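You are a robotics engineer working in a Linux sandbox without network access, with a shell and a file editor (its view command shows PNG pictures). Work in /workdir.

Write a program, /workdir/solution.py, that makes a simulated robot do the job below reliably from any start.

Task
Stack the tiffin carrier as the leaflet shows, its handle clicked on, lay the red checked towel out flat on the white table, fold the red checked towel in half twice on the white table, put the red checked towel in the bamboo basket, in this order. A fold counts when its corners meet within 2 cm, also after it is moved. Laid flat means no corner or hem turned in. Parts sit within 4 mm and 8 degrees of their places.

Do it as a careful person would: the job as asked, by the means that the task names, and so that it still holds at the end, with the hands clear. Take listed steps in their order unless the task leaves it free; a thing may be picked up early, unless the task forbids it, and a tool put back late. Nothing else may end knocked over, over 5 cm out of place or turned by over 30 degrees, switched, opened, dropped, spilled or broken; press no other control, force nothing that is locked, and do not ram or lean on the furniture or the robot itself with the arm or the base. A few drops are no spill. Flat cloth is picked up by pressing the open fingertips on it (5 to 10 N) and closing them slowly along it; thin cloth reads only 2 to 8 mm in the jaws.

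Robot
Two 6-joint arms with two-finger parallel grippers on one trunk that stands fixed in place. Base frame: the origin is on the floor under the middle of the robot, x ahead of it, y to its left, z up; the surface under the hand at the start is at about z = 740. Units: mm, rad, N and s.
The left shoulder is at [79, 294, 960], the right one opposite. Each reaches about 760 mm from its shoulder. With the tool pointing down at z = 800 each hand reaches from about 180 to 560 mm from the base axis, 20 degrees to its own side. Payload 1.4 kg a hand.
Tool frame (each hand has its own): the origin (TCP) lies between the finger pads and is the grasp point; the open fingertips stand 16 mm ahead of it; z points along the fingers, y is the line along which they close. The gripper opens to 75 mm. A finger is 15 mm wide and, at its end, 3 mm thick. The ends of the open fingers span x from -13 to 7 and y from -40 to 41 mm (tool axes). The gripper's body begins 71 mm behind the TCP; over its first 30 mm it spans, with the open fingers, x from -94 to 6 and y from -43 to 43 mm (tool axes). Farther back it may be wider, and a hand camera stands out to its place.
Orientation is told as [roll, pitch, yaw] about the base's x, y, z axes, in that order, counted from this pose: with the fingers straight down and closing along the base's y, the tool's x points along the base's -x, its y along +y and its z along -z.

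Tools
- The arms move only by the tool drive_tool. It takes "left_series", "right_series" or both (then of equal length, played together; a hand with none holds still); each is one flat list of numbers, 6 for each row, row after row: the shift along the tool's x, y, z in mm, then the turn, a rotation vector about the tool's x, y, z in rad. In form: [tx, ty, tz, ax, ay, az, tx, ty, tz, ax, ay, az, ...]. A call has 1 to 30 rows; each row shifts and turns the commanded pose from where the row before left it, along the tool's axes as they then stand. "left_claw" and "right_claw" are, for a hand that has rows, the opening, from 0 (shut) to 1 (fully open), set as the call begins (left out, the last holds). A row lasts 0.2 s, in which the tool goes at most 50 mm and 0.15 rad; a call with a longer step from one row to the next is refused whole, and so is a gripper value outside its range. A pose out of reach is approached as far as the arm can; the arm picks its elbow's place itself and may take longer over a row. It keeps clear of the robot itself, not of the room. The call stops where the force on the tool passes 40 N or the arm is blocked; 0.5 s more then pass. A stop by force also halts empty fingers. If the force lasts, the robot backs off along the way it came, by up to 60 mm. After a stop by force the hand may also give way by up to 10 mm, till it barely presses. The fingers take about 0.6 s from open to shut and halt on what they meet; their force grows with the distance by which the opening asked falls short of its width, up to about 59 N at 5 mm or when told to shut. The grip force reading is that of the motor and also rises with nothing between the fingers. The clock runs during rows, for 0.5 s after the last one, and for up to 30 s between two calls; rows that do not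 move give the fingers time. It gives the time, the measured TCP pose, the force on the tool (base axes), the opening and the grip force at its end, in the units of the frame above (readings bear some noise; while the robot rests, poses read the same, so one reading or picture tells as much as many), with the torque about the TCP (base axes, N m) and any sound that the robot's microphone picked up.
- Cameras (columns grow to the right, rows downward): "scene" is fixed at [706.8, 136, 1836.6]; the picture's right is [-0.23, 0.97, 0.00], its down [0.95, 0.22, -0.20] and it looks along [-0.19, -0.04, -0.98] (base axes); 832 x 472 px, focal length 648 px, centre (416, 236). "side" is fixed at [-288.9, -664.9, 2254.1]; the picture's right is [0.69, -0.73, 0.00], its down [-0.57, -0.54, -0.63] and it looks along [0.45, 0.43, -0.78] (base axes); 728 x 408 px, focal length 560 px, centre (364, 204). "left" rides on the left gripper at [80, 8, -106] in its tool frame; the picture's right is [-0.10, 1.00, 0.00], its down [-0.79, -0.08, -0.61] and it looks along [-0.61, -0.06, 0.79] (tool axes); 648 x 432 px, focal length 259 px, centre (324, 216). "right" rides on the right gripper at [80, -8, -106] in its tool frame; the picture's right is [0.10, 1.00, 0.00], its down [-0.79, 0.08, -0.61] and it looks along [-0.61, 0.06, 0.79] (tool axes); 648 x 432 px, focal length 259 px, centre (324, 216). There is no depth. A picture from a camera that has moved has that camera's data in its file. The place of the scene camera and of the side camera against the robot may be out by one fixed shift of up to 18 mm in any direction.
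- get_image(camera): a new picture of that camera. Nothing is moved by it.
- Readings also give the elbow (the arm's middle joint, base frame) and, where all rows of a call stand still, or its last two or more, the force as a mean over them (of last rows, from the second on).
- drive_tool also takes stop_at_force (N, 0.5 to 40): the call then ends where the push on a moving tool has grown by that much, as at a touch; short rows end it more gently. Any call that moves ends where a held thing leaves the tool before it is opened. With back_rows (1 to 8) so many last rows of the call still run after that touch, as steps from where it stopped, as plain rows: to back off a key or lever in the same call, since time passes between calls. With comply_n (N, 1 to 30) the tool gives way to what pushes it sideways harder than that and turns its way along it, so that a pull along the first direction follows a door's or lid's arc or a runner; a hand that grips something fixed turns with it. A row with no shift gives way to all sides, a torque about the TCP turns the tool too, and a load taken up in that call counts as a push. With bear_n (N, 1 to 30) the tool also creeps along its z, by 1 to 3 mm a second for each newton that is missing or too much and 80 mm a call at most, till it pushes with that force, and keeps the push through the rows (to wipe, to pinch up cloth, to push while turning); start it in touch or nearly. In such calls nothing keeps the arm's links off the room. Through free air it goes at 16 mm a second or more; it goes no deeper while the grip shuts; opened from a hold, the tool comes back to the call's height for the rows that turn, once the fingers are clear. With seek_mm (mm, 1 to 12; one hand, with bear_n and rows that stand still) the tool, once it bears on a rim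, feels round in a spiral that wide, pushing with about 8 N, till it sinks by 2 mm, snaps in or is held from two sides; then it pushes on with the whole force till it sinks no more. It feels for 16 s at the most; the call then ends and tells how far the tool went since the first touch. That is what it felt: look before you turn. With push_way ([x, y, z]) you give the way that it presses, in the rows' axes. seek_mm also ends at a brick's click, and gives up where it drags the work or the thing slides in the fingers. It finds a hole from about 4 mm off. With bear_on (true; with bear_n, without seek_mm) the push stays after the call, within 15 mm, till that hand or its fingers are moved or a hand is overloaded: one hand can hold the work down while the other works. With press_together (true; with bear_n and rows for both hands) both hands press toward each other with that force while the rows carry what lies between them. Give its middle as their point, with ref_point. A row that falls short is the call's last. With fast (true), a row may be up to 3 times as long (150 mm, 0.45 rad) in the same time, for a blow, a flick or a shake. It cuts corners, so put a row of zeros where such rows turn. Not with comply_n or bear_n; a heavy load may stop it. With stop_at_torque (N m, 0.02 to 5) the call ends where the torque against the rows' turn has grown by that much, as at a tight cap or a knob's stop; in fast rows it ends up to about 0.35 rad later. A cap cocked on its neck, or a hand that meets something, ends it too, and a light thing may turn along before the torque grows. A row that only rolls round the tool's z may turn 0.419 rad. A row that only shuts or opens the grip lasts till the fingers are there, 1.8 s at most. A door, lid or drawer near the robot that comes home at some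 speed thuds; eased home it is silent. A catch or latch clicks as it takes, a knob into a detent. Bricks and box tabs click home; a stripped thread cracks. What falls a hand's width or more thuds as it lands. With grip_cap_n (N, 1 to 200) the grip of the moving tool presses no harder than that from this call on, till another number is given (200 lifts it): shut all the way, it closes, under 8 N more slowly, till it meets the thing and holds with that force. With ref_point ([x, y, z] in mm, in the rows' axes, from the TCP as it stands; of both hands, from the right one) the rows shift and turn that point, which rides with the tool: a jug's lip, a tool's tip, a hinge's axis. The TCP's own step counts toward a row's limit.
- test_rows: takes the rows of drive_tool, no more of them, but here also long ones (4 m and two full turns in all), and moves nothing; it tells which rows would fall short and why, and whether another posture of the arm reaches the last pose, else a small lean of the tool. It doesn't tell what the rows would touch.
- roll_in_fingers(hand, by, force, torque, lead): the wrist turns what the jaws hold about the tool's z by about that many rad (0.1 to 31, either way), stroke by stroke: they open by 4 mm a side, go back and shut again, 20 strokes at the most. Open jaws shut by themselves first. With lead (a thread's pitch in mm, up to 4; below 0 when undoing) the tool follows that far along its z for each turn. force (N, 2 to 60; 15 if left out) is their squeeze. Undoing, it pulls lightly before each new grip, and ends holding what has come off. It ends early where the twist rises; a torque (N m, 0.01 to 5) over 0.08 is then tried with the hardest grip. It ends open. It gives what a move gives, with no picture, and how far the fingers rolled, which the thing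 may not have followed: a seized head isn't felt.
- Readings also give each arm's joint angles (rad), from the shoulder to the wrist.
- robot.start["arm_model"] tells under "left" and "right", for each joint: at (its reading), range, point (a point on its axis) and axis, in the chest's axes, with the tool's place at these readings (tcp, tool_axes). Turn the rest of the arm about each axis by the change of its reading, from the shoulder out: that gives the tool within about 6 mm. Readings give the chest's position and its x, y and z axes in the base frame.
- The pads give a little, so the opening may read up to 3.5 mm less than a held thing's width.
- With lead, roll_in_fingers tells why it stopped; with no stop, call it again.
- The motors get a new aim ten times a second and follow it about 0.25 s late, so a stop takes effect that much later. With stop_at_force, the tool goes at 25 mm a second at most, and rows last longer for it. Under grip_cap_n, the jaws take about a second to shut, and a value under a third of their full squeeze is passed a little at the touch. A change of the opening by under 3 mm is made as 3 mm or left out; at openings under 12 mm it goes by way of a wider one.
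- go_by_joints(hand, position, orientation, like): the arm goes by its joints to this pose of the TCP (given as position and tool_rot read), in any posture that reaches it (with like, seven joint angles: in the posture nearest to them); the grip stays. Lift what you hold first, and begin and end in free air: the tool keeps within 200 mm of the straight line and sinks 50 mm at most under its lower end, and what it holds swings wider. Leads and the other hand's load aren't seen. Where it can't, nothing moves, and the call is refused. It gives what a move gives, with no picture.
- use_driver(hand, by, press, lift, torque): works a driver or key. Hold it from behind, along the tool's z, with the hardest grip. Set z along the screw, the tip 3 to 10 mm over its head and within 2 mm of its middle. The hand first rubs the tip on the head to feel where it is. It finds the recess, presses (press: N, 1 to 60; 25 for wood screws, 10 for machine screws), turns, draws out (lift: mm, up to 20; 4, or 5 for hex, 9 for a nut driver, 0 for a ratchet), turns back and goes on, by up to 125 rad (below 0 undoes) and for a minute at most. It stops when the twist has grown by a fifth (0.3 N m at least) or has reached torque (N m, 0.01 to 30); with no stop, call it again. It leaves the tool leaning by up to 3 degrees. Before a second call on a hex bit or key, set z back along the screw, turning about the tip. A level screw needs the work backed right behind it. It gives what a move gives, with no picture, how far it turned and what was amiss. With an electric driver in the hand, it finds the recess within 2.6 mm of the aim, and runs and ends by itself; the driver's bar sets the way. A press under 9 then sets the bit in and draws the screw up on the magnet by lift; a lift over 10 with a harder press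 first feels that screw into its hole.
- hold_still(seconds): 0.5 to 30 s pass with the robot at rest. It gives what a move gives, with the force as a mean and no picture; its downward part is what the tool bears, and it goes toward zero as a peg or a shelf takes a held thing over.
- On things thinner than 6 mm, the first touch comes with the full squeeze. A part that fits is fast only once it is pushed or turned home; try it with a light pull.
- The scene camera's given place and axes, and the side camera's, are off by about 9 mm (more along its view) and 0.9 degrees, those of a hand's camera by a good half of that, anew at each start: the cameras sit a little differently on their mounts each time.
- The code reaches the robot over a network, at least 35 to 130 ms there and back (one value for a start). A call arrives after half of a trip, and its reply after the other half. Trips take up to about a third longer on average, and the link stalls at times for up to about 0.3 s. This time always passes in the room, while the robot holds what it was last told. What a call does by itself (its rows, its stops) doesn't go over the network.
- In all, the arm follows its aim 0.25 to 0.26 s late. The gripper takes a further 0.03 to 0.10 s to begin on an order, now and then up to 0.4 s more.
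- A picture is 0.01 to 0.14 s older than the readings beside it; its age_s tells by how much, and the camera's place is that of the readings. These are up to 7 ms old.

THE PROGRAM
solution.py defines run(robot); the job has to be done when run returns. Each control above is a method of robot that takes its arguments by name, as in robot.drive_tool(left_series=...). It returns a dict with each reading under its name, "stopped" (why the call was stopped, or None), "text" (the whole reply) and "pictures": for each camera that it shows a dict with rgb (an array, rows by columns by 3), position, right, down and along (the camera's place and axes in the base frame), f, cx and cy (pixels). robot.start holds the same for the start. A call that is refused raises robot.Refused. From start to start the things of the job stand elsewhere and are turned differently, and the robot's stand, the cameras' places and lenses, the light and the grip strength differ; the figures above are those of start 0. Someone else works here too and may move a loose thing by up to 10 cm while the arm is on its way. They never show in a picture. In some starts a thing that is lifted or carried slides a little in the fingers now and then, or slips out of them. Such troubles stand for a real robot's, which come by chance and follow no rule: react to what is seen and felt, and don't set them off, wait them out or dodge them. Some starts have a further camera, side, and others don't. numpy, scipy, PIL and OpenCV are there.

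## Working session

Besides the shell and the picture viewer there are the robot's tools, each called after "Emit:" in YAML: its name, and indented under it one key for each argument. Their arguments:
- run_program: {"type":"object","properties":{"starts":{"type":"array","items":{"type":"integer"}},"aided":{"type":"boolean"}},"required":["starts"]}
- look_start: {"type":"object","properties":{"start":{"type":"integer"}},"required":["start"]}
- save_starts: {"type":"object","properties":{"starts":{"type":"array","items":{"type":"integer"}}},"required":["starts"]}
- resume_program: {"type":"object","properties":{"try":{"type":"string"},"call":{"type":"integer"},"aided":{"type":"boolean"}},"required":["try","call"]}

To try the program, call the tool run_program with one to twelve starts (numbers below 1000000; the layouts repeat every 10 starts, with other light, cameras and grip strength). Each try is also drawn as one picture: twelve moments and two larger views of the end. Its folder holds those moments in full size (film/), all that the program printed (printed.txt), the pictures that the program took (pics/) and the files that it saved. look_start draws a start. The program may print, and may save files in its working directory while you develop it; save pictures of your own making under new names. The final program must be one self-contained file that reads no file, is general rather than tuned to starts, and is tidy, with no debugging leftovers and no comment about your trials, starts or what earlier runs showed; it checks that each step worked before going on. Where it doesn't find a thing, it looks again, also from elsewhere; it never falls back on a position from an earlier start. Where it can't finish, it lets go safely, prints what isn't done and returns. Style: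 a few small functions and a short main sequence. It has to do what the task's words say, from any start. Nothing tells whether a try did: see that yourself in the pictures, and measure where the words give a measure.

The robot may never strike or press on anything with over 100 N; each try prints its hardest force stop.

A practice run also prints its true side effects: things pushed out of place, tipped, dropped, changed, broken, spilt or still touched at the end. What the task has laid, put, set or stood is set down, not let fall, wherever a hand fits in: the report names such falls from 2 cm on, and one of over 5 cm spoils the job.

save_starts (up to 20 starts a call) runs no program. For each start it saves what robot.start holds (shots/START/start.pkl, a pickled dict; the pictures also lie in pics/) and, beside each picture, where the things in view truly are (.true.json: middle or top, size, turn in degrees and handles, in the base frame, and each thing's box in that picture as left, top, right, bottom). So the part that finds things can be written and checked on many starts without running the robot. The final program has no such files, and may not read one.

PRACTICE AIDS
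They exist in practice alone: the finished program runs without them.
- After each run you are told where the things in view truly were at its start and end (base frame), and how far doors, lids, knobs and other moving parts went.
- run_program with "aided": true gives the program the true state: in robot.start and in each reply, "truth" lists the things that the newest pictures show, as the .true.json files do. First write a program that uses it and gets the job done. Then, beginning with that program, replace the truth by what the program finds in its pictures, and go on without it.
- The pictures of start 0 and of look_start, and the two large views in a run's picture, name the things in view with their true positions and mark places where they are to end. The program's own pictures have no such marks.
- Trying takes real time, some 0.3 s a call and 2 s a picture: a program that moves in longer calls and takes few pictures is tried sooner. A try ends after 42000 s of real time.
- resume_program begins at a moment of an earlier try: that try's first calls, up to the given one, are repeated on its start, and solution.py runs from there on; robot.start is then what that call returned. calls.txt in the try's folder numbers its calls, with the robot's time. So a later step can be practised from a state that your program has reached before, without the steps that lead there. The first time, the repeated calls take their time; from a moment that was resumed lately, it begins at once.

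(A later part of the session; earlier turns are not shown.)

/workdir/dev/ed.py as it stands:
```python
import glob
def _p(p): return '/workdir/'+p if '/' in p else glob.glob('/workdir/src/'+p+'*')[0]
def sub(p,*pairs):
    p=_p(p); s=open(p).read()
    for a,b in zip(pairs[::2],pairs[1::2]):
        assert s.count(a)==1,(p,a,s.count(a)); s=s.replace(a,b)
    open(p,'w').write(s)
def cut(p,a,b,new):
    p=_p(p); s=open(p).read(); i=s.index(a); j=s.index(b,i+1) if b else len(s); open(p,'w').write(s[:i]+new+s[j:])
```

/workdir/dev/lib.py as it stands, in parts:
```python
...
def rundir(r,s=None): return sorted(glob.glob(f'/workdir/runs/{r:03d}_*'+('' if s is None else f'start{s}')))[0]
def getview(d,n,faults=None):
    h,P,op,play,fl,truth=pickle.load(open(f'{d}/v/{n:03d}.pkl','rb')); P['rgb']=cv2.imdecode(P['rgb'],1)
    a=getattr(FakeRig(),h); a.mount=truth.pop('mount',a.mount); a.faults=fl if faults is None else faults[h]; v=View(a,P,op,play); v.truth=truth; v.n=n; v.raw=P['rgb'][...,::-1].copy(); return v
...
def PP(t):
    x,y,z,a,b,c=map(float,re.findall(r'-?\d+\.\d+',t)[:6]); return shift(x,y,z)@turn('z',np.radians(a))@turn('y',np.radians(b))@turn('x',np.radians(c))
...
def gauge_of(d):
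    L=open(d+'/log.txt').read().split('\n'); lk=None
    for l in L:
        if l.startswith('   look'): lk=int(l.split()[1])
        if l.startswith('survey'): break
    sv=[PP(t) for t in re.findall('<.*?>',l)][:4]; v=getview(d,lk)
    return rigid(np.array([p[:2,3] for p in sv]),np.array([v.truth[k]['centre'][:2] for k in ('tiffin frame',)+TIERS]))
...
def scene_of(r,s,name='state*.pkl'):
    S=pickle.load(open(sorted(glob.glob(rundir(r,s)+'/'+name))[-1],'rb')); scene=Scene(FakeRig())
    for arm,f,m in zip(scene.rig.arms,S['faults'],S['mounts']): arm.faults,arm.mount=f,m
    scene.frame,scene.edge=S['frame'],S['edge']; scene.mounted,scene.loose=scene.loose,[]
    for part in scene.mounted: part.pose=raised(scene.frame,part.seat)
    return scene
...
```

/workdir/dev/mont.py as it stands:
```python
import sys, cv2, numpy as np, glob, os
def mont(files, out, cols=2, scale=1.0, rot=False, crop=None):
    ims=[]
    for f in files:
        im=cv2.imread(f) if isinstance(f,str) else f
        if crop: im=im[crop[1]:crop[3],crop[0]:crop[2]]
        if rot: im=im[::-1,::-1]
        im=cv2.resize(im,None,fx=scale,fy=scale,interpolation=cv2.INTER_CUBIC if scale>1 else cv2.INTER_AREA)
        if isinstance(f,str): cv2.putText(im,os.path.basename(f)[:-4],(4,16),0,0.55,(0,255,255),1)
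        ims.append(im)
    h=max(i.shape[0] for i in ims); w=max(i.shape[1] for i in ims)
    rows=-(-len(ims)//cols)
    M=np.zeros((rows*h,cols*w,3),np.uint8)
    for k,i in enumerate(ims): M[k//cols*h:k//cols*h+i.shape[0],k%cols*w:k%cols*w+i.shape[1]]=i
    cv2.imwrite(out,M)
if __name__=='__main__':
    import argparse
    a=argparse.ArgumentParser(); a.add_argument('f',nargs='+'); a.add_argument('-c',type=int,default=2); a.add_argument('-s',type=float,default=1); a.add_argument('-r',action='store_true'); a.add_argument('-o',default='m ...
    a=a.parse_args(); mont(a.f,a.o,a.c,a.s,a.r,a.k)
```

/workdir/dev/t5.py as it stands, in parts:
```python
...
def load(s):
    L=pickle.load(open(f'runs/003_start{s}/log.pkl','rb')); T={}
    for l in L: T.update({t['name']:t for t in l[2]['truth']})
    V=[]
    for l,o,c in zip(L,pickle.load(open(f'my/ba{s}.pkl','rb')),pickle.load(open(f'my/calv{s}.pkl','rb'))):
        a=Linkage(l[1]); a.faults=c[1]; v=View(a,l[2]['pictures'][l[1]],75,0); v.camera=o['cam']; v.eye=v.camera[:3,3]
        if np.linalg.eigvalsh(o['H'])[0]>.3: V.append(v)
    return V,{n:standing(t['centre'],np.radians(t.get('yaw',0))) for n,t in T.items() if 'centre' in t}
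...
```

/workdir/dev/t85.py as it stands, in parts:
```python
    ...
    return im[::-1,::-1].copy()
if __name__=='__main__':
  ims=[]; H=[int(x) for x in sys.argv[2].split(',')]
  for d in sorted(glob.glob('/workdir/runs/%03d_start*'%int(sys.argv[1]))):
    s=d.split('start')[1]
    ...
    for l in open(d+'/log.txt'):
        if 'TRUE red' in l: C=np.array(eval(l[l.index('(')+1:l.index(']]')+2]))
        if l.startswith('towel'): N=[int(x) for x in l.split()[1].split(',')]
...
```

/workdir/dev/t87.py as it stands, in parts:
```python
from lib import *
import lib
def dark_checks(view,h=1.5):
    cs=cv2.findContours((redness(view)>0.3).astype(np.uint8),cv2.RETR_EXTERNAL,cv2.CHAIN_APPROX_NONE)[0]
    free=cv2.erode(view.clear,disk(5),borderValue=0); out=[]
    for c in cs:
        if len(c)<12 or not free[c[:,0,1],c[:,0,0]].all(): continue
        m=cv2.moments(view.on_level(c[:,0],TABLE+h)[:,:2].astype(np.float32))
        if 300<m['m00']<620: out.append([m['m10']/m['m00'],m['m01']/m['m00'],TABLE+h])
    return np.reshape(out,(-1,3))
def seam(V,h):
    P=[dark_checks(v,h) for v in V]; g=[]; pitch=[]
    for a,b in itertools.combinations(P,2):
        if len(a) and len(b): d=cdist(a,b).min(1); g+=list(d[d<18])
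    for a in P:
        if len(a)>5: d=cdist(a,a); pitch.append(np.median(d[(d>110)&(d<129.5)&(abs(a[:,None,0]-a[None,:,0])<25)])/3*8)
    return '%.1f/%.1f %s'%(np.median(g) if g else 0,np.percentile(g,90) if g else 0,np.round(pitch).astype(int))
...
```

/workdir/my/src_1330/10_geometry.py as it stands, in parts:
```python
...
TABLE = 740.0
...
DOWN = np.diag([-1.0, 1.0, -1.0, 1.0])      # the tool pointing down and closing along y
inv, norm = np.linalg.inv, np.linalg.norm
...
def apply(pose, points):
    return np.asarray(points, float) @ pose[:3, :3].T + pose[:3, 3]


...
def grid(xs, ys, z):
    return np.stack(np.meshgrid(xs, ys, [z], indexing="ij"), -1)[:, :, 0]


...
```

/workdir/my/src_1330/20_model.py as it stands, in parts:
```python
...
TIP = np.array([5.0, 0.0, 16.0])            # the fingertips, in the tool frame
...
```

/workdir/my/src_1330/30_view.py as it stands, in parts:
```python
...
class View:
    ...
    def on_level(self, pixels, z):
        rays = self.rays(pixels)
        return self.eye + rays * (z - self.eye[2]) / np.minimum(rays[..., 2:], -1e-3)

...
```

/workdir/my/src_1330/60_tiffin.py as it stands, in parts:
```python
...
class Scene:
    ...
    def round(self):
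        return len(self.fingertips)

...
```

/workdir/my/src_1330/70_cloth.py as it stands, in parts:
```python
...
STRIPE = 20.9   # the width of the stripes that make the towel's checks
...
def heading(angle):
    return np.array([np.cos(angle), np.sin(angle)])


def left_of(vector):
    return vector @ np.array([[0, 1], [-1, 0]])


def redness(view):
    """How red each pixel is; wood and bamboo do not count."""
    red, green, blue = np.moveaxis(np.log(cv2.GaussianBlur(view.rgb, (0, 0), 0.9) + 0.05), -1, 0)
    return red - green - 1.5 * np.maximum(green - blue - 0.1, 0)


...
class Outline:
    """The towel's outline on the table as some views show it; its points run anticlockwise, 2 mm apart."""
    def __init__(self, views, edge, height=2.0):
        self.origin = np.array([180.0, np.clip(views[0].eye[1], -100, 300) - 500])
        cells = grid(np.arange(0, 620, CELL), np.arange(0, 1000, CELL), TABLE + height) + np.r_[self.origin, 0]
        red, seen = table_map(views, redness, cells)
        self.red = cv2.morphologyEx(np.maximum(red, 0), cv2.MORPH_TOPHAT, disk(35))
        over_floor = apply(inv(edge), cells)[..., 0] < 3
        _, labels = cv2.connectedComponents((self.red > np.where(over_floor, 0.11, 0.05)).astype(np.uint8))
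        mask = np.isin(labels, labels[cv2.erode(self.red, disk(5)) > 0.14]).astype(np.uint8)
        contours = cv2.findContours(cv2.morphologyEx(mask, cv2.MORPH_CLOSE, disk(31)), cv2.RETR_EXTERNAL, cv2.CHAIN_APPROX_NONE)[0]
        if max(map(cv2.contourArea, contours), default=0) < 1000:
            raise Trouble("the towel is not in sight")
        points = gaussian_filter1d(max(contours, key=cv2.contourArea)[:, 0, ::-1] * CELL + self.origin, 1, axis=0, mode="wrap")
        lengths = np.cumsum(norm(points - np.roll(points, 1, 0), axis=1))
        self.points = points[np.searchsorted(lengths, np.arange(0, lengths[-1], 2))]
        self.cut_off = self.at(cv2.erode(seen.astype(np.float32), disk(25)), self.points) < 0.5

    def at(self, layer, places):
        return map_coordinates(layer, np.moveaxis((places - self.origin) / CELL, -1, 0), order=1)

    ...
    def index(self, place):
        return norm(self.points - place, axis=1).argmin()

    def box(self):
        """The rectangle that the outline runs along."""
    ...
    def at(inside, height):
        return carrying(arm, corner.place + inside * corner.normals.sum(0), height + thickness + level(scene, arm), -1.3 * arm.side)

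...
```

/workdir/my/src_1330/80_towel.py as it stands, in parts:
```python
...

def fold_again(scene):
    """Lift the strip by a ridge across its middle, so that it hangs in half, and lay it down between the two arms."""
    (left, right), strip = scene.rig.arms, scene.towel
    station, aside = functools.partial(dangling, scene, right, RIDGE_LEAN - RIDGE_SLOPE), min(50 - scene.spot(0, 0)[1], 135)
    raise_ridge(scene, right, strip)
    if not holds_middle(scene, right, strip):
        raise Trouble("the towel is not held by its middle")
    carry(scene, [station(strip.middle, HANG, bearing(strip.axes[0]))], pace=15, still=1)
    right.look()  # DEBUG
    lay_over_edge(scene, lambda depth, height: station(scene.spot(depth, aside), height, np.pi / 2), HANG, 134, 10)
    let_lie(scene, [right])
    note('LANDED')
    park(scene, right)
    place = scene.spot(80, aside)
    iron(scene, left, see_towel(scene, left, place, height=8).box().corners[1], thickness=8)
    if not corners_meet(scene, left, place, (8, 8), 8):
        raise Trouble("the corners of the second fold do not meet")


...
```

```bash
cd /workdir/dev; python3 - <<'E'
from lib import *
for s,n in ((121,682),(146,598),(123,686),(120,721)):
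    view=getview(rundir(82,s),n)
    for t in (.45,.7):
        cs=cv2.findContours((redness(view)>t).astype(np.uint8),cv2.RETR_EXTERNAL,cv2.CHAIN_APPROX_NONE)[0]
        print(s,t,np.percentile([cv2.contourArea(view.on_level(c,TABLE+4)[...,:2].astype(np.float32)) for c in cs if len(c)>12],[5,25,50,75,95]))
E
```

```text
121 0.45 [171.09 185.56 190.39 214.58 301.65]
121 0.7 [114.17 125.38 130.43 145.94 157.98]
146 0.45 [  7.8  175.98 190.99 196.26 209.19]
146 0.7 [122.15 131.41 133.42 138.66 142.82]
123 0.45 [130.61 149.17 167.72 180.71 724.12]
123 0.7 [ 52.9   84.32  98.32 113.66 246.09]
120 0.45 [ 13.36 105.45 187.28 198.01 214.96]
120 0.7 [ 13.75 108.94 126.05 139.55 155.61]
```

```bash
cd /workdir/dev; sed -i 's/redness(view)>0.3/redness(view)>0.45/; s/300<m/140<m/; s/<620:/<250:/' t87.py; python3 t87.py 82 123 133 120 125 130 121 146 2>&1 | cut -c1-220
```

```text
numpy/_core/fromnumeric.py:3860: RuntimeWarning: Mean of empty slice.
  return _methods._mean(a, axis=axis, dtype=dtype,
numpy/_core/_methods.py:144: RuntimeWarning: invalid value encountered in scalar divide
  ret = ret.dtype.type(ret / rcount)
/workdir/dev/t87.py:17: RuntimeWarning: invalid value encountered in cast
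  return '%.1f/%.1f %s'%(np.median(g) if g else 0,np.percentile(g,90) if g else 0,np.round(pitch).astype(int))
== 123 [38, 24, 38, 32, 7, 19, 15, 29, 7]
 res [4.3 3.4 3.2 4.1 2.5 4.6 5.3 4.2 9.3] R [ 0.2  0.1 -0.1 -6.6 -3.5 -0.9] [-11.   4.  -1.]
    touch l -0.0+-0.4 r 1.8+-2.2 | F4 1.4/11.0 [328 325 335 325] F4 1.5/5.0 [327 325 328] F4 1.2/6.3 [327 325 340 326]
 res [3.4 2.7 3.1 3.8 2.1 2.1 2.9 3.2 7.3] R [ 0.1 -0.1  0.6 -7.6 -3.  -0.4] [-13.   3.   1.]
    touch l -0.9+-0.4 r 1.9+-2.4 | F4 1.4/10.5 [327 325 335 325] F4 1.5/4.5 [326 324 327] F4 1.6/5.5 [326 324 340 325]
== 133 [41, 28, 29, 19, 11, 13, 12, 22, 13]
 res [4.7 3.6 4.8 5.2 4.8 4.3 7.7 6.5 8. ] R [ 0.3 -0.  -0.1 -6.9 -3.3 -0.8] [-12.   3.  -1.]
    touch l 0.4+-1.3 r 3.4+-2.2 | F4 3.8/9.4 [329 324 342 325] F4 3.5/6.1 [329 325 342 325]
 res [2.6 1.9 5.6 5.8 6.3 2.7 8.2 2.7 4.1] R [ 0.1  0.2  0.8 -9.3 -2.9 -0.4] [-18.   0.   4.]
    touch l -1.3+-1.2 r 0.9+-2.6 | F4 4.8/10.3 [328 322 340 323] F4 4.0/5.6 [327 322 343 324]
== 120 [43, 32, 34, 19, 21, 20, 13, 25, 12]
 res [1.4 1.8 1.4 1.8 1.3 4.1 4.8 1.4 1.4] R [ 0.3  0.   0.2  0.3 -2.2 -0.2] [ 4.  3. -4.]
    touch l 2.1+-0.7 r 0.2+-0.6 | F4 1.1/1.6 [328 329 335] F8 1.3/2.0 [                 319 -9223372036854775808] F4 1.2/1.8 [328 327 327 327]
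 res [1.1 1.4 1.2 1.7 1.3 2.1 5.2 1.1 1.4] R [ 0.3 -0.1  0.2  0.3 -2.1 -0.2] [ 3.  2. -5.]
    touch l 1.5+-0.6 r 1.1+-0.6 | F4 1.1/1.6 [328 329 336] F8 1.3/2.0 [                 319 -9223372036854775808] F4 1.3/1.9 [328 327 328 327]
== 125 [45, 35, 34, 16, 21, 18, 15, 17, 16]
 res [ 5.8  2.8  5.9  5.7  5.3  5.2  3.4  4.7 14.7] R [ 0.2  0.8 -0.1  4.2 -0.3  2.9] [-0. -3. -4.]
    touch l -0.9+-0.6 r -3.0+-1.3 | F4 1.3/3.5 [331 330 331] F8 0.6/0.9 [-9223372036854775808 -9223372036854775808 -9223372036854775808] F4 1.2/1.8 [328 330 330]
 res [7.  1.2 1.9 1.9 2.3 1.9 1.  1.8 8.2] R [-0.1  1.4 -0.9  4.  -1.6  2.3] [-3.  7. -6.]
    touch l -0.6+-0.8 r -9.5+-1.6 | F4 1.3/1.9 [333 334 331] F8 0.6/0.9 [-9223372036854775808 -9223372036854775808 -9223372036854775808] F4 1.7/2.7 [330 332 330]
== 130 [44, 32, 33, 23, 16, 30, 16]
 res [1.8 2.5 1.9 2.8 7.1 2.1 1.5] R [ 0.6  0.1  0.1  0.2 -2.  -0.4] [ 3.  1. -3.]
    touch l 0.4+-0.6 r 0.6+-0.8 | F4 0.7/1.1 [329 328] F4 1.2/1.7 [328 327 329] F8 0.5/1.7 [324 325 314]
 res [1.5 1.9 1.7 2.2 7.4 1.6 1.8] R [ 0.6 -0.1  0.3  0.2 -2.1 -0.3] [ 3.  1. -5.]
    touch l 0.3+-0.7 r 1.3+-0.8 | F4 0.6/0.9 [329 328] F4 0.9/1.3 [329 328 329] F8 0.6/1.5 [324 325 314]
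== 121 [44, 33, 34, 12, 23, 27, 12, 20, 12]
 res [2.4 1.3 1.5 2.5 1.9 3.2 2.2 2.4 1.9] R [-0.5  0.1  0.1  1.3  2.  -2.4] [ 6. -4. -7.]
    touch l 0.3+-0.2 r -2.4+-0.7 | F4 2.1/3.6 [328 327 331 327] F8 1.3/2.4 [329 328 327] F4 1.6/2.2 [331 328 342]
 res [1.6 1.5 0.8 1.5 1.4 1.7 0.9 0.8 1.3] R [-0.3  0.4  0.6  0.1  1.7 -2.5] [ 3. -6. -2.]
    touch l 0.4+-0.2 r -1.4+-0.6 | F4 1.8/3.0 [329 327 332 328] F8 1.1/1.9 [330 329 328] F4 1.9/2.3 [331 328 342]
== 146 [43, 39, 35, 16, 19, 27, 21, 16, 17]
 res [1.2 2.  1.7 1.9 2.4 4.6 4.3 1.6 1.6] R [ 0.4  0.2 -0.   0.9  2.1  4. ] [ 1. -0. -3.]
    touch l -3.4+-1.0 r -0.4+-0.5 | F4 1.6/2.3 [328 329 326 329] F8 1.1/1.5 [                 326                  324 -9223372036854775808] F4 1.7/2.2 [                 329                  328 -9223372036854775808     
 res [1.2 1.2 1.  1.3 1.8 1.5 1.7 1.  1. ] R [ 0.3 -0.   0.2  0.4  1.8  4.2] [-3.  1. -4.]
    touch l -2.9+-0.3 r -0.0+-0.5 | F4 1.6/2.3 [329 330 328 330] F8 0.6/1.1 [                 328                  326 -9223372036854775808] F4 1.6/2.1 [                 330                  329 -9223372036854775808     
```

```bash
cd /workdir/dev; cat > t88.py <<'E'
from lib import *
for r,s in ((82,123),(82,133),(82,125)):
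    d=rundir(r,s); lk=[]; out=[]
    for l in open(d+'/log.txt'):
        if l.startswith('   look'): lk.append(int(l.split()[1]))
        if l.startswith('gather right'):
            v=getview(d,lk[-2]); t=apply(v.tool,TIP); out.append((v.angles[5],'%d %s q%s z%.1f cmd%.1f %s'%(v.n,t[:2].round(),v.angles.round(1),t[2]-TABLE,apply(PP(l[l.index('<'):])@DOWN,TIP)[2]-TABLE,l.split()[-3:-1])))
    print(s); print(*[o[1] for o in sorted(out)][::2],sep='\n')
E
python3 t88.py
```

```text
123
1135 [475.  90.] q[ 0.8  1.2  0.8  0.9 -0.3 -0.7] z3.1 cmd2.3 ['46.00', '2.20']
1449 [528. -36.] q[ 0.5  1.1  1.   0.8 -0.1 -0.4] z4.0 cmd4.5 ['62', '3.00']
1174 [458. -81.] q[0.5 1.1 1.1 1.  0.1 0.2] z2.4 cmd2.5 ['46.00', '2.20']
337 [ 465. -107.] q[0.5 1.1 1.  1.2 0.1 0.5] z3.3 cmd3.0 ['46.00', '2.40']
703 [395.  10.] q[0.8 1.1 1.  1.1 0.1 0.8] z1.8 cmd2.6 ['46.00', '2.20']
1206 [ 427. -167.] q[0.4 0.8 1.6 0.9 0.1 1. ] z-0.3 cmd5.0 ['46.00', '2.70']
1251 [ 436. -188.] q[0.4 0.8 1.6 0.8 0.1 1.2] z-0.8 cmd5.0 ['46.00', '2.20']
1404 [ 536. -210.] q[0.3 1.2 0.9 1.2 0.1 1.3] z3.7 cmd2.4 ['46.00', '2.70']
1081 [ 535. -206.] q[0.3 1.2 0.9 1.2 0.1 1.3] z3.8 cmd1.9 ['46.00', '2.40']
653 [ 542. -224.] q[0.2 1.2 0.9 1.2 0.1 1.4] z3.8 cmd1.9 ['46.00', '3.00']
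297 [ 504. -223.] q[0.3 0.9 1.4 0.9 0.1 1.9] z3.0 cmd3.0 ['46.00', '1.40']
133
859 [ 455. -170.] q[ 0.2  1.   1.3  1.   0.1 -0.6] z1.4 cmd3.1 ['46.00', '2.60']
366 [ 544. -119.] q[ 0.3  1.2  0.8  1.1 -0.1 -0.5] z5.2 cmd5.9 ['46.00', '3.20']
513 [ 421. -126.] q[ 0.4  1.   1.3  1.   0.1 -0.2] z1.5 cmd8.0 ['46.00', '6.80']
1236 [495. -82.] q[0.5 1.1 1.  1.  0.1 0.3] z3.2 cmd2.3 ['46.00', '2.10']
454 [ 462. -119.] q[0.5 1.1 1.1 1.1 0.1 0.5] z3.4 cmd8.1 ['46.00', '2.90']
905 [563. -96.] q[0.3 1.2 0.9 0.9 0.3 0.6] z4.3 cmd4.1 ['46.00', '1.80']
840 [395.  26.] q[0.8 1.2 0.9 1.2 0.1 0.7] z3.2 cmd3.4 ['46.00', '3.20']
552 [ 533. -147.] q[0.3 1.2 0.8 1.1 0.2 0.9] z4.9 cmd6.5 ['46.00', '2.10']
978 [ 433. -146.] q[0.5 0.9 1.5 0.9 0.1 1.1] z-0.7 cmd4.2 ['46.00', '2.30']
626 [ 457. -201.] q[0.3 0.9 1.5 0.9 0.1 1.3] z-0.4 cmd4.7 ['46.00', '2.70']
289 [ 517. -168.] q[0.4 1.1 1.1 1.1 0.1 1.5] z3.8 cmd3.0 ['46.00', '2.10']
125
1357 [492. -58.] q[ 0.5  1.   1.2  0.6 -0.2 -0.6] z-2.2 cmd1.0 ['62', '3.20']
1458 [ 497. -178.] q[ 0.2  1.1  1.   1.  -0.  -0.5] z-1.4 cmd-1.0 ['46.00', '3.00']
349 [396. -81.] q[0.6 0.9 1.4 0.8 0.  0.1] z-3.7 cmd-0.2 ['46.00', '1.90']
1476 [ 470. -106.] q[0.5 1.1 0.9 1.  0.  0.2] z-2.7 cmd-1.0 ['46.00', '0.00']
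678 [339.  27.] q[0.9 1.  1.2 0.8 0.  0.6] z-2.0 cmd-1.0 ['46.00', '0.00']
1433 [454.  78.] q[0.7 1.2 0.9 0.7 0.3 0.7] z-2.1 cmd-1.0 ['46.00', '2.20']
377 [ 364. -158.] q[0.5 0.7 1.9 0.5 0.  0.8] z-3.0 cmd-0.8 ['46.00', '1.90']
1171 [ 378. -180.] q[0.5 0.7 1.9 0.5 0.  0.9] z-3.5 cmd-1.0 ['46.00', '2.20']
255 [ 419. -272.] q[0.2 0.7 1.8 0.6 0.  1.1] z-3.5 cmd3.0 ['46.00', '3.50']
943 [ 584. -189.] q[0.2 1.2 0.8 0.9 0.4 1.1] z-1.3 cmd-1.0 ['46.00', '2.20']
566 [ 496. -209.] q[0.3 1.  1.3 0.8 0.  1.2] z-5.4 cmd-1.0 ['46.00', '2.20']
288 [ 404. -361.] q[-0.   0.6  2.   0.5  0.   1.5] z-0.4 cmd3.0 ['46.00', '2.60']
```

```bash
cd /workdir/dev; cat > t89.py <<'E'
# ridge: offset of the hand against the checks before closing, and the hang result
from lib import *
exec(open('t87.py').read().split('def seam')[0].split('import lib\n')[1])
for d in sorted((x for r in sys.argv[1:] for x in glob.glob('/workdir/runs/%03d_start*'%int(r))),key=lambda d:d[-1]):
    step=''; lk=[]; out=None
    for l in open(d+'/log.txt'):
        if l.startswith('   . '): tip=PP(l[l.index('<'):])
        if 'TRUE red' in l: C=np.array(eval(l[l.index('(')+1:l.index(']]')+2]))
        if l.startswith('   look'): lk.append(int(l.split()[1]))
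        if l.startswith('STEP'):
            step=l.split()[1]
            if step=='fold_again':
                o=np.argsort(C[:,1]); R=sorted(o[:2],key=lambda k:-C[k,2]); Lf=sorted(o[2:],key=lambda k:-C[k,2]); order=[Lf[0],Lf[1],R[1],R[0]]; f1=(C[Lf[0]]-C[Lf[1]])[:2],(C[R[0]]-C[R[1]])[:2]; W=[]
        if step=='fold_again':
            if l.startswith('walk'): W.append(l.split()[1][:3])
            if l.startswith('gather'):
                v=getview(d,lk[-2] if not W else lk[-4]); W.append('g'+l.split()[-2][:3]); t=apply(v.tool,TIP); ay=v.tool[:2,1]*np.sign(v.tool[1,1]); ax=-left_of(ay)
                p=dark_checks(v,4)[:,:2]-t[:2]; p=p[(abs(p@ay)<70)&(p@ax<-35)]
                ph=np.angle(np.exp(1j*np.pi*(p@ay)/STRIPE).sum())/np.pi*STRIPE
                out='%s@%d ph%5.1f off%5.1f n%d z%.0f f1 %s %s %s'%(d[-12:].replace('_start',':'),v.n,ph,ph-8.2*np.sign(ph),len(p),t[2]-TABLE,*f1,'')
            if out and l.startswith('ends'): W.append('e'+l.split()[1][:-3])
            if out and (l.startswith('TROUBLE') or l.startswith('   look') and tip[2,3]>900):
                z=C[order,2]; print(out,*W,'X' if l[0]=='T' else '  asym %d/%d inner %d'%(z[3]-z[0],z[2]-z[1],(z[1]+z[2]-z[0]-z[3])/2)); out=None
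E
python3 t89.py 71 73 82 | sed 's/\[ */[/g; s/  */ /g'
```

```text
071:100@622 ph 5.1 off -3.1 n1 z1 f1 [-7 -1] [1 2] g3.0 2.3 2.5 X
071:100@1295 ph -8.1 off 0.1 n3 z0 f1 [-11 -3] [0 2] g3.4 3.4 3.4 3.4 asym 4/1 inner -11
082:130@1170 ph -6.8 off 1.4 n3 z0 f1 [12 3] [2 3] g2.9 3.5 4.3 3.2 e-4 asym 4/-7 inner 2
082:120@727 ph-10.5 off -2.3 n1 z-0 f1 [-9 -10] [5 -10] 1.9 g3.7 3.4 3.6 3.8 e14 asym 30/34 inner -6
082:120@1124 ph 4.6 off -3.6 n3 z0 f1 [-2 0] [-3 0] g3.6 3.1 3.0 3.0 e-0 asym 0/0 inner -21
071:101@1012 ph 8.9 off 0.7 n6 z-1 f1 [-2 2] [-2 4] g3.5 3.4 3.7 3.6 asym -1/-5 inner -9
071:101@1665 ph 8.7 off 0.5 n3 z-0 f1 [-8 -1] [3 2] g3.7 3.4 3.4 3.4 asym -3/-3 inner -12
071:101@2981 ph 4.5 off -3.7 n5 z-0 f1 [-9 -4] [-1 2] g3.6 3.5 3.5 3.5 asym -2/0 inner -10
071:101@3504 ph 5.8 off -2.4 n5 z-0 f1 [-6 -4] [0 6] g4.6 3.4 3.6 3.6 asym -4/1 inner -14
073:111@670 ph -6.5 off 1.7 n3 z1 f1 [-2 -6] [0 -5] g1.9 1.9 2.0 X
073:111@1171 ph -6.4 off 1.8 n3 z1 f1 [-8 -3] [-1 4] g5.2 3.5 3.3 3.3 asym -3/3 inner -11
082:121@629 ph -4.9 off 3.3 n3 z-3 f1 [-10 -2] [1 1] g4.7 3.6 3.6 3.4 e-10 asym -4/-3 inner -9
082:121@1154 ph -6.0 off 2.2 n3 z-3 f1 [-1 3] [-1 3] g4.7 3.4 3.6 3.4 e-6 asym 0/-2 inner -7
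071:102@768 ph 6.0 off -2.2 n3 z1 f1 [-4 0] [0 -1] g5.4 3.2 3.5 3.5 asym -5/-3 inner -8
071:102@1188 ph -6.1 off 2.1 n3 z0 f1 [-1 -5] [-2 -2] 1.9 g3.2 3.2 3.8 3.2 asym -44/-61 inner -16
071:102@1651 ph 7.9 off -0.3 n3 z0 f1 [-2 2] [0 7] g3.8 3.5 3.5 3.5 asym 6/3 inner -9
071:102@2286 ph -8.1 off 0.1 n3 z1 f1 [-4 -8] [-4 -5] g2.6 2.9 2.9 2.6 2.9 asym -33/-1 inner -18
071:102@2813 ph -7.5 off 0.7 n5 z0 f1 [-5 -5] [-7 1] g3.8 2.9 3.2 3.2 asym -1/-1 inner -11
073:112@1040 ph 6.1 off -2.1 n4 z1 f1 [-8 0] [-2 1] g3.8 3.6 3.4 3.6 asym 0/-4 inner -8
071:103@854 ph -7.4 off 0.8 n3 z5 f1 [-1 1] [-4 3] g2.8 3.1 3.2 3.1 asym 2/0 inner -13
082:123@1445 ph 6.7 off -1.5 n3 z3 f1 [-9 0] [0 2] 1.9 g3.0 3.0 2.7 3.0 3.0 e-30 X
071:104@562 ph -7.2 off 1.0 n3 z-2 f1 [-6 -1] [0 3] g4.2 3.6 3.6 3.4 asym -1/0 inner -8
071:104@1027 ph 8.7 off 0.5 n3 z-2 f1 [6 2] [-2 5] g3.1 3.9 3.9 3.9 asym 3/0 inner -6
071:104@1494 ph 7.5 off -0.7 n5 z-2 f1 [-4 2] [-1 3] g5.0 3.6 3.6 3.6 asym -5/-5 inner -8
071:104@1835 ph -6.8 off 1.4 n3 z-2 f1 [-7 -1] [0 3] g3.4 3.6 3.4 3.1 asym -11/-9 inner -11
073:114@675 ph -5.2 off 3.0 n3 z-2 f1 [-6 0] [0 0] g3.3 3.6 3.6 3.6 asym -2/0 inner -7
073:114@1292 ph -3.0 off 5.2 n2 z-1 f1 [2 -4] [-4 -1] g3.6 2.0 2.6 X
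073:124@574 ph -6.5 off 1.7 n3 z-1 f1 [-1 -1] [-2 1] g4.3 3.5 3.9 3.9 asym -2/1 inner -6
073:124@1182 ph 6.0 off -2.2 n4 z-1 f1 [-6 -4] [1 -1] g5.1 3.5 3.5 3.9 asym -12/-2 inner -11
082:154@759 ph 6.7 off -1.5 n3 z-2 f1 [-2 1] [1 2] g3.0 3.5 3.5 3.5 e0 asym -1/2 inner -5
082:144@802 ph 7.4 off -0.8 n3 z-1 f1 [2 -3] [-3 2] g3.0 3.5 3.9 3.7 e-3 asym -1/2 inner -8
071:105@662 ph -9.0 off -0.8 n4 z-5 f1 [-2 -1] [-2 1] g2.5 3.2 3.4 3.4 asym 1/0 inner -11
073:115@1796 ph -4.5 off 3.7 n3 z-1 f1 [9 -1] [-1 3] g3.4 3.1 3.1 3.1 asym 41/12 inner 0
082:125@603 ph -6.2 off 2.0 n4 z-4 f1 [-1 -4] [-2 0] 1.9 g2.9 3.4 3.4 3.5 e1 asym -4/4 inner -9
082:125@1353 ph-12.1 off -3.9 n6 z-4 f1 [-4 -2] [-3 0] 1.9 g3.2 2.9 3.0 3.0 e10 asym 32/28 inner -15
082:135@565 ph -7.2 off 1.0 n3 z-3 f1 [-10 -4] [-1 3] g3.6 3.6 3.6 3.6 e-6 asym -3/-7 inner -6
071:106@590 ph -6.1 off 2.1 n3 z1 f1 [-1 0] [-7 2] 2.2 g3.6 3.6 3.6 3.6 asym 3/2 inner -9
071:106@943 ph -5.2 off 3.0 n3 z1 f1 [-4 0] [-1 1] g3.2 3.6 3.2 3.2 asym -5/-5 inner -13
071:106@1441 ph -5.0 off 3.2 n3 z1 f1 [0 0] [-4 0] 2.5 g2.9 3.2 3.2 3.6 asym 3/3 inner -10
071:106@1863 ph -6.5 off 1.7 n3 z1 f1 [-2 2] [-7 3] g4.0 3.2 3.6 3.6 asym 3/1 inner -5
073:116@624 ph 5.8 off -2.4 n3 z2 f1 [0 -1] [-4 2] g4.0 3.5 3.5 3.5 asym 2/1 inner -8
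073:116@1235 ph 7.5 off -0.7 n2 z2 f1 [-6 0] [-2 4] 2.5 g4.5 3.8 3.8 3.5 asym -6/-5 inner -13
073:126@807 ph 6.8 off -1.4 n3 z2 f1 [-6 -2] [1 0] g4.1 3.4 3.6 3.6 asym 0/2 inner -5
073:126@1354 ph 8.5 off 0.3 n3 z2 f1 [-1 1] [1 4] g2.9 3.6 3.6 3.6 asym -2/1 inner -10
082:156@887 ph -6.3 off 1.9 n2 z1 f1 [0 -1] [-6 1] g2.6 3.6 3.6 3.6 e-1 asym 3/1 inner -9
082:146@546 ph -5.7 off 2.5 n3 z-0 f1 [0 -2] [6 -5] g3.8 3.6 3.8 3.8 e8 asym -7/13 inner 1
082:146@1078 ph 8.3 off 0.1 n3 z-0 f1 [-2 -3] [-4 3] g4.3 3.2 2.5 3.1 2.5 2.3 X
071:107@780 ph 6.2 off -2.0 n4 z-1 f1 [-14 -4] [-1 0] g4.2 3.3 3.3 3.6 asym -3/2 inner -10
073:117@638 ph -5.3 off 2.9 n6 z0 f1 [-4 -2] [-3 0] g2.9 3.8 3.8 3.8 asym 36/32 inner -7
/071:98@546 ph 7.6 off -0.6 n3 z2 f1 [-3 0] [-2 3] 2.3 g3.4 5.3 3.0 3.0 asym 29/24 inner -4
/071:98@1333 ph -4.9 off 3.3 n3 z2 f1 [0 -1] [-2 0] g3.4 3.8 3.4 3.4 asym 39/37 inner -8
/071:98@1839 ph 9.1 off 0.9 n3 z2 f1 [-6 1] [0 2] g4.9 3.4 3.4 3.4 asym -7/-11 inner -12
073:108@831 ph 6.8 off -1.4 n6 z1 f1 [-2 1] [-3 2] g2.9 3.3 3.3 3.3 asym -1/0 inner -11
/071:99@899 ph 4.1 off -4.1 n2 z1 f1 [-7 -2] [-2 -1] 2.3 g2.3 3.4 3.4 3.0 asym -39/-40 inner -4
/071:99@1616 ph -5.9 off 2.3 n3 z1 f1 [-6 -6] [-2 -7] g2.3 3.0 3.4 3.0 asym -1/9 inner -12
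/071:99@1986 ph 0.0 off 0.0 n0 z1 f1 [-2 -7] [-1 -2] g3.8 3.8 3.4 3.4 asym -4/0 inner -14
073:109@915 ph 5.3 off -2.9 n3 z1 f1 [-9 -3] [1 5] 2.4 g3.0 3.8 3.5 3.5 asym 1/-4 inner -10
```

```bash
cd /workdir/dev; cat > e.py <<'E'
from ed import *
sub('70_cloth','''        over_floor = apply(inv(edge), cells)[..., 0] < 3
        _, labels = cv2.connectedComponents((self.red > np.where(over_floor, 0.11, 0.05)).astype(np.uint8))
''','''        tinged = (apply(inv(edge), cells)[..., 0] < 3) | (height > 2)     # the floor and the shadow of a fold are as red as the thin hem
        _, labels = cv2.connectedComponents((self.red > np.where(tinged, 0.11, 0.05)).astype(np.uint8))
''')
E
python3 e.py; cat > t90.py <<'E'
from lib import *
def feats(o,box):
    def covariance(a,b): return (cv2.blur(a*b,(21,21))-cv2.blur(a,(21,21))*cv2.blur(b,(21,21)))[10:-10,10:-10]
    local=grid(*(np.arange(-half,half,2) for half in box.sizes/2-[15,8]),0)[...,:2]; red=np.sqrt(o.at(o.red,box.middle+local@box.axes)+.1); pattern,sk,wd,ph=0,[],[],[]
    for axis in (0,1):
        options=list(itertools.product(np.arange(-.15,.151,.01),STRIPE*np.arange(.95,1.051,.00625)))
        waves=np.exp(1j*np.pi*local@np.transpose([heading(axis*np.pi/2+s)/w for s,w in options])); st=np.tensordot(red-red.mean(),waves.conj()); b=abs(st).argmax()
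        pattern+=np.tanh(4*np.cos(np.angle(waves[...,b]*st[b]))); sk.append(options[b][0]); wd.append(options[b][1]/STRIPE); ph.append(-np.angle(st[b])/np.pi*STRIPE)
    R=covariance(red,pattern)/np.sqrt(covariance(red,red)*covariance(pattern,pattern)+1e-9)
    return R.min(),np.array(sk),np.array(wd),np.array(ph)
if __name__=='__main__':
  rows=[]
  for d in sorted(glob.glob('/workdir/runs/*_start*')):
    r=int(d.split('/')[-1][:3]); s=d.split('start')[1]
    if r<int(sys.argv[1]) or not glob.glob(d+'/state*') or not glob.glob(d+'/v/*'): continue
    sc=scene_of(r,s)
    for l in open(d+'/log.txt'):
        if 'TRUE red' in l: C=np.array(eval(l[l.index('(')+1:l.index(']]')+2]))
        if l.startswith('towel'): N=[int(x) for x in l.split()[1].split(',')]
        if l.startswith('FOLD') and l.split()[3] in ('4','8','12'):
            h=int(l.split()[3]); V=[getview(d,n) for n in N]; o=Outline(V,sc.edge,h); b=o.box(); D=np.sort(cdist(C,C)[np.triu_indices(4,1)]); D2=np.sort(cdist(C[:,:2],C[:,:2])[np.triu_indices(4,1)])
            if b.sizes.min()>140: rows.append(('%d:%s@%d'%(r,s,N[-1]),h,D[1] if h==4 else D[-1],D2[1] if h==4 else D2[-1],b.sizes,b.stray,*feats(o,b)))
  pickle.dump(rows,open('/workdir/my/folds.pkl','wb'))
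E
time python3 t90.py 65; cat > t91.py <<'E'
from lib import *
rows=pickle.load(open('/workdir/my/folds.pkl','rb'))
for n,h,D,D2,sz,st,c,sk,wd,ph in sorted((r for r in rows if str(r[1]) in sys.argv[1].split(',')),key=lambda r:r[2]):
    print('%-12s %d D%d/%d'%(n,h,D,D2),'%d,%d'%tuple(sz),'n%d,%d'%tuple(sz/wd[1]),'s%d c%d'%(st,100*c),'a%d,%d'%tuple(np.round(100*sk)),'w%d,%d'%tuple(np.round(1000*wd-1000)),'p%d,%d'%tuple(ph.round()))
E
python3 t91.py 8,12
```

```text
71:98@1943   12 D7/5 164,161 n167,164 s4 c73 a3,1 w-50,-19 p-8,-5
71:103@1023  12 D7/7 165,160 n172,167 s15 c79 a3,4 w-19,-38 p8,12
72:65@632    8 D7/5 162,162 n166,166 s18 c81 a3,1 w-13,-25 p8,10
73:112@1114  8 D7/6 169,166 n170,167 s4 c80 a2,1 w-13,-6 p-7,-6
73:108@903   8 D8/6 168,165 n169,166 s3 c79 a2,2 w0,-6 p-7,-5
73:111@1243  8 D9/7 163,159 n168,164 s17 c78 a4,4 w0,-31 p7,10
82:154@857   12 D9/8 169,164 n171,166 s5 c80 a-1,2 w6,-13 p-6,-5
73:108@935   12 D10/7 168,163 n169,164 s4 c73 a3,2 w-44,-6 p-9,-5
82:144@900   12 D11/10 169,163 n172,167 s8 c79 a-3,-1 w0,-19 p-6,12
82:121@682   8 D11/11 168,159 n172,164 s19 c78 a4,2 w-6,-25 p7,10
69:65@692    12 D12/5 164,159 n170,165 s15 c79 a1,2 w-6,-38 p7,11
71:100@1416  12 D12/12 165,163 n171,170 s18 c81 a3,3 w-19,-38 p8,11
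82:135@658   12 D12/12 166,160 n172,165 s16 c80 a3,2 w-13,-31 p7,11
71:107@883   12 D12/12 167,166 n171,170 s6 c78 a0,3 w-13,-19 p-6,-7
82:121@1205  8 D12/10 167,163 n169,166 s22 c78 a3,0 w-19,-13 p6,9
82:154@815   8 D13/12 169,163 n170,164 s18 c80 a3,0 w6,-6 p-8,-7
71:105@770   12 D13/10 167,163 n168,164 s10 c79 a1,0 w-31,-6 p8,-3
79:65@610    8 D13/12 163,161 n167,165 s19 c81 a2,2 w-6,-25 p7,10
71:103@928   8 D13/13 165,161 n169,165 s19 c80 a1,1 w-31,-25 p7,10
71:107@851   8 D13/13 167,163 n169,165 s7 c79 a0,2 w-6,-13 p-7,-7
82:144@857   8 D13/13 170,160 n174,163 s17 c77 a1,-1 w0,-19 p-7,11
73:112@1146  12 D14/13 169,164 n174,168 s5 c77 a-2,-1 w-6,-25 p-6,-5
70:65@626    8 D14/11 163,160 n167,164 s19 c80 a2,1 w-19,-25 p7,10
65:65@626    12 D14/13 166,163 n171,168 s16 c80 a1,2 w-6,-31 p8,12
82:135@616   8 D14/14 163,160 n167,163 s17 c80 a2,1 w-13,-19 p7,11
71:99@2088   12 D15/15 166,163 n171,167 s6 c81 a4,5 w-25,-25 p9,-5
80:65@610    8 D15/13 164,160 n170,167 s19 c79 a3,2 w-13,-38 p7,9
71:98@1908   8 D15/14 168,165 n169,166 s3 c80 a3,1 w-13,-6 p-6,-6
71:102@1718  8 D16/16 166,161 n169,164 s20 c79 a3,3 w-25,-19 p2,-6
82:146@598   8 D17/16 165,161 n169,165 s19 c81 a-1,-1 w-19,-25 p6,-6
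71:105@735   8 D17/17 163,164 n164,165 s16 c80 a2,-1 w-13,-6 p8,-6
70:65@658    12 D17/17 168,164 n171,167 s15 c80 a-4,-1 w12,-19 p7,12
71:100@1362  8 D17/17 165,160 n169,164 s18 c80 a2,2 w-25,-25 p7,10
71:101@1081  8 D18/18 168,164 n172,168 s20 c80 a7,5 w-19,-25 p2,-8
65:65@594    8 D19/19 163,160 n169,166 s17 c80 a0,0 w-19,-38 p7,12
82:125@659   8 D20/19 162,161 n171,170 s14 c23 a1,1 w-6,-50 p10,-6
71:99@2055   8 D20/20 164,162 n168,166 s17 c81 a2,2 w-31,-25 p7,-6
82:156@943   8 D21/21 162,162 n166,165 s18 c81 a1,1 w-31,-19 p8,-6
82:130@1272  12 D23/23 163,166 n167,171 s16 c78 a-2,4 w0,-25 p10,5
82:130@1225  8 D24/24 165,170 n172,177 s10 c76 a3,4 w-6,-38 p8,0
71:101@3050  8 D27/25 170,163 n174,167 s7 c80 a3,3 w-25,-25 p3,-6
82:120@1182  8 D29/29 179,162 n185,167 s17 c76 a4,2 w6,-31 p-2,15
71:102@2882  8 D32/31 161,161 n169,169 s8 c67 a13,6 w-50,-44 p20,-6
72:65@720    8 D36/33 165,161 n174,169 s12 c30 a5,5 w6,-50 p-16,6
73:115@1867  8 D37/36 176,163 n181,168 s10 c80 a11,8 w-31,-31 p11,8
72:65@752    12 D37/36 169,167 n174,172 s13 c64 a10,10 w-6,-25 p-16,5
73:117@767   8 D38/34 171,164 n174,167 s6 c78 a2,1 w-6,-19 p-7,-6
73:117@726   8 D40/38 177,164 n181,167 s3 c78 a3,0 w0,-19 p-4,-6
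71:98@624    8 D41/41 167,165 n169,167 s17 c80 a-1,1 w-50,-13 p-10,-8
71:102@842   8 D43/43 171,163 n175,167 s16 c56 a15,15 w-50,-25 p8,-18
71:98@657    12 D44/44 181,169 n182,170 s7 c74 a0,2 w-25,-6 p-12,-8
73:111@1288  8 D46/46 164,169 n168,173 s20 c77 a15,12 w-31,-25 p19,2
71:98@1403   8 D48/48 181,164 n182,165 s4 c81 a0,0 w-6,-6 p-2,-5
82:125@1410  8 D49/48 188,162 n193,166 s8 c80 a4,0 w-19,-25 p4,-5
73:117@801   12 D49/49 189,165 n191,167 s4 c79 a1,1 w-6,-13 p-1,-5
71:99@977    8 D58/58 171,174 n174,177 s17 c51 a15,15 w-31,-19 p15,-16
71:101@1734  8 D60/60 169,155 n171,157 s14 c74 a4,-2 w-19,-13 p-3,-10
82:120@783   8 D60/60 181,164 n188,170 s11 c76 a3,0 w25,-38 p-2,-5
73:109@992   8 D61/61 167,173 n171,177 s15 c23 a15,15 w-13,-25 p5,20
71:99@1685   8 D67/66 163,165 n171,174 s4 c0 a0,1 w-31,-50 p7,-2
71:102@1261  8 D76/73 196,161 n206,169 s16 c-3 a-1,15 w-38,-50 p15,-9
71:102@1749  12 D101/101 168,143 n169,144 s14 c76 a11,6 w6,-6 p7,-17
82:156@986   12 D136/133 160,163 n168,172 s22 c-16 a-10,-15 w-19,-50 p4,3
real	0m46.108s
user	0m41.569s
sys	0m5.091s
```

```bash
cd /workdir/dev; python3 t91.py 4 | awk '{printf "%s %s %s %s %s %s %s %s\n",$1,$3,$4,$5,$6,$7,$8,$10}' | paste - -
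```

```text
73:124@569 D2/2 161,334 n162,336 s15 c78 a0,1 p9,-7	71:98@541 D3/3 169,330 n171,334 s13 c77 a1,0 p-8,8
82:121@1149 D3/3 159,333 n161,337 s9 c79 a0,-2 p9,-7	71:102@763 D4/4 166,332 n168,336 s4 c80 a0,0 p-7,7
71:106@938 D4/4 161,333 n163,337 s5 c79 a0,0 p9,-6	82:125@597 D4/4 167,331 n169,335 s19 c79 a-1,1 p-6,-7
71:104@1489 D4/4 163,331 n165,335 s11 c75 a-1,-2 p-6,7	73:114@1287 D4/4 165,328 n168,335 s18 c78 a-1,0 p-7,-7
73:117@630 D4/4 169,331 n171,335 s21 c78 a0,0 p-8,-7	71:103@845 D5/5 160,338 n160,338 s6 c73 a2,-1 p8,-8
82:146@1072 D5/5 161,328 n164,334 s17 c80 a0,0 p8,8	73:115@1447 D5/3 161,327 n164,334 s16 c64 a1,1 p-5,-7
82:120@1118 D5/3 165,327 n168,334 s18 c78 a1,1 p7,6	82:125@1348 D5/4 168,331 n170,335 s16 c79 a-1,1 p-6,-8
82:144@795 D5/3 163,328 n167,334 s16 c76 a-1,0 p7,7	71:102@1183 D5/5 165,330 n167,334 s19 c81 a-1,0 p-6,-7
71:105@657 D5/2 170,331 n173,338 s9 c78 a-2,0 p-7,-7	73:124@1697 D5/5 167,331 n169,335 s12 c79 a-1,-1 p-6,8
82:154@754 D5/2 164,331 n166,335 s11 c79 a0,-2 p-6,7	71:101@1007 D6/4 164,331 n166,335 s18 c79 a-1,-1 p-7,8
73:116@618 D6/4 163,329 n165,333 s17 c79 a0,-1 p8,7	73:116@1230 D6/6 166,331 n168,335 s9 c80 a-1,-2 p-6,9
73:126@802 D6/6 166,330 n168,335 s16 c80 a0,0 p-7,6	71:104@557 D6/6 159,333 n160,335 s6 c79 a1,-1 p9,-7
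71:104@1022 D6/6 162,332 n164,336 s7 c74 a-1,-1 p-6,8	73:114@670 D6/6 160,334 n161,336 s14 c79 a1,1 p9,-7
82:123@686 D6/6 155,338 n153,334 s17 c65 a3,3 p8,5	73:111@665 D7/6 164,332 n167,338 s19 c80 a0,1 p-7,-9
71:98@1326 D7/2 164,331 n166,335 s18 c79 a0,1 p-6,-9	71:100@617 D7/7 166,330 n168,334 s11 c81 a1,-1 p-7,7
71:104@1830 D7/7 160,333 n162,337 s10 c79 a1,0 p8,-6	71:106@585 D7/7 167,333 n168,335 s8 c79 a-1,-1 p-8,-7
71:99@894 D7/7 166,330 n168,335 s19 c79 a1,0 p-7,6	71:106@1858 D7/7 161,333 n164,337 s17 c79 a0,-3 p8,-7
73:124@1177 D7/7 167,333 n167,333 s13 c79 a0,0 p-8,6	73:108@826 D7/3 168,331 n170,335 s19 c78 a1,-1 p-7,7
71:106@1436 D8/4 166,329 n168,334 s19 c79 a-1,0 p-8,-6	73:112@1034 D8/8 166,330 n168,334 s10 c76 a0,-2 p-8,7
73:126@1349 D8/4 165,329 n167,333 s18 c80 a0,-2 p-7,8	71:99@1980 D8/7 164,329 n166,333 s19 c79 a0,1 p-7,-8
82:156@882 D8/6 165,329 n169,335 s5 c80 a-1,0 p-7,-7	71:102@2808 D8/7 169,331 n171,335 s8 c78 a-1,-1 p-8,-7
73:111@1166 D8/8 161,332 n163,336 s13 c80 a2,-1 p9,-7	82:123@1437 D9/9 166,331 n167,333 s18 c72 a2,-1 p-9,7
73:115@1791 D9/9 163,329 n167,336 s16 c75 a1,-1 p9,-7	71:102@1646 D9/7 165,331 n168,338 s4 c79 a1,-1 p-7,7
71:98@1832 D9/6 165,329 n167,333 s17 c80 a0,-1 p-6,7	71:101@3499 D9/7 166,331 n168,335 s8 c79 a0,-2 p-7,7
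82:121@624 D10/10 163,330 n166,336 s13 c80 a1,0 p8,-8	71:101@2976 D10/9 166,330 n168,334 s13 c78 a0,-1 p-7,6
82:135@560 D10/10 163,332 n165,336 s7 c80 a1,1 p9,-7	71:99@1611 D11/8 169,331 n171,335 s18 c76 a-1,1 p-8,-8
71:102@2281 D11/8 168,330 n171,336 s12 c77 a-1,1 p-8,-8	71:100@1290 D12/11 164,331 n166,335 s12 c79 a1,-1 p7,-8
73:109@910 D12/9 166,330 n168,334 s11 c79 a1,-1 p-7,7	82:146@540 D12/7 165,331 n167,335 s4 c80 a-1,-2 p-7,-7
82:130@1163 D12/12 163,332 n166,336 s16 c79 a1,-1 p7,-7	82:120@721 D13/13 166,335 n168,340 s6 c77 a1,2 p-6,-11
71:101@1660 D14/8 166,326 n170,334 s8 c78 a0,-4 p-7,8	71:107@775 D15/14 167,330 n169,334 s13 c78 a1,0 p-8,6
82:133@1152 D17/8 169,339 n168,337 s13 c76 a0,0 p-9,6	82:130@722 D20/19 158,334 n161,340 s11 c76 a-2,-4 p17,-3
71:98@1006 D26/26 171,337 n173,341 s18 c74 a1,4 p-9,-11	82:133@822 D43/41 172,347 n170,342 s13 c72 a-2,-2 p-11,10
82:123@1112 D47/47 165,332 n167,336 s18 c-7 a1,0 p6,-7	
```

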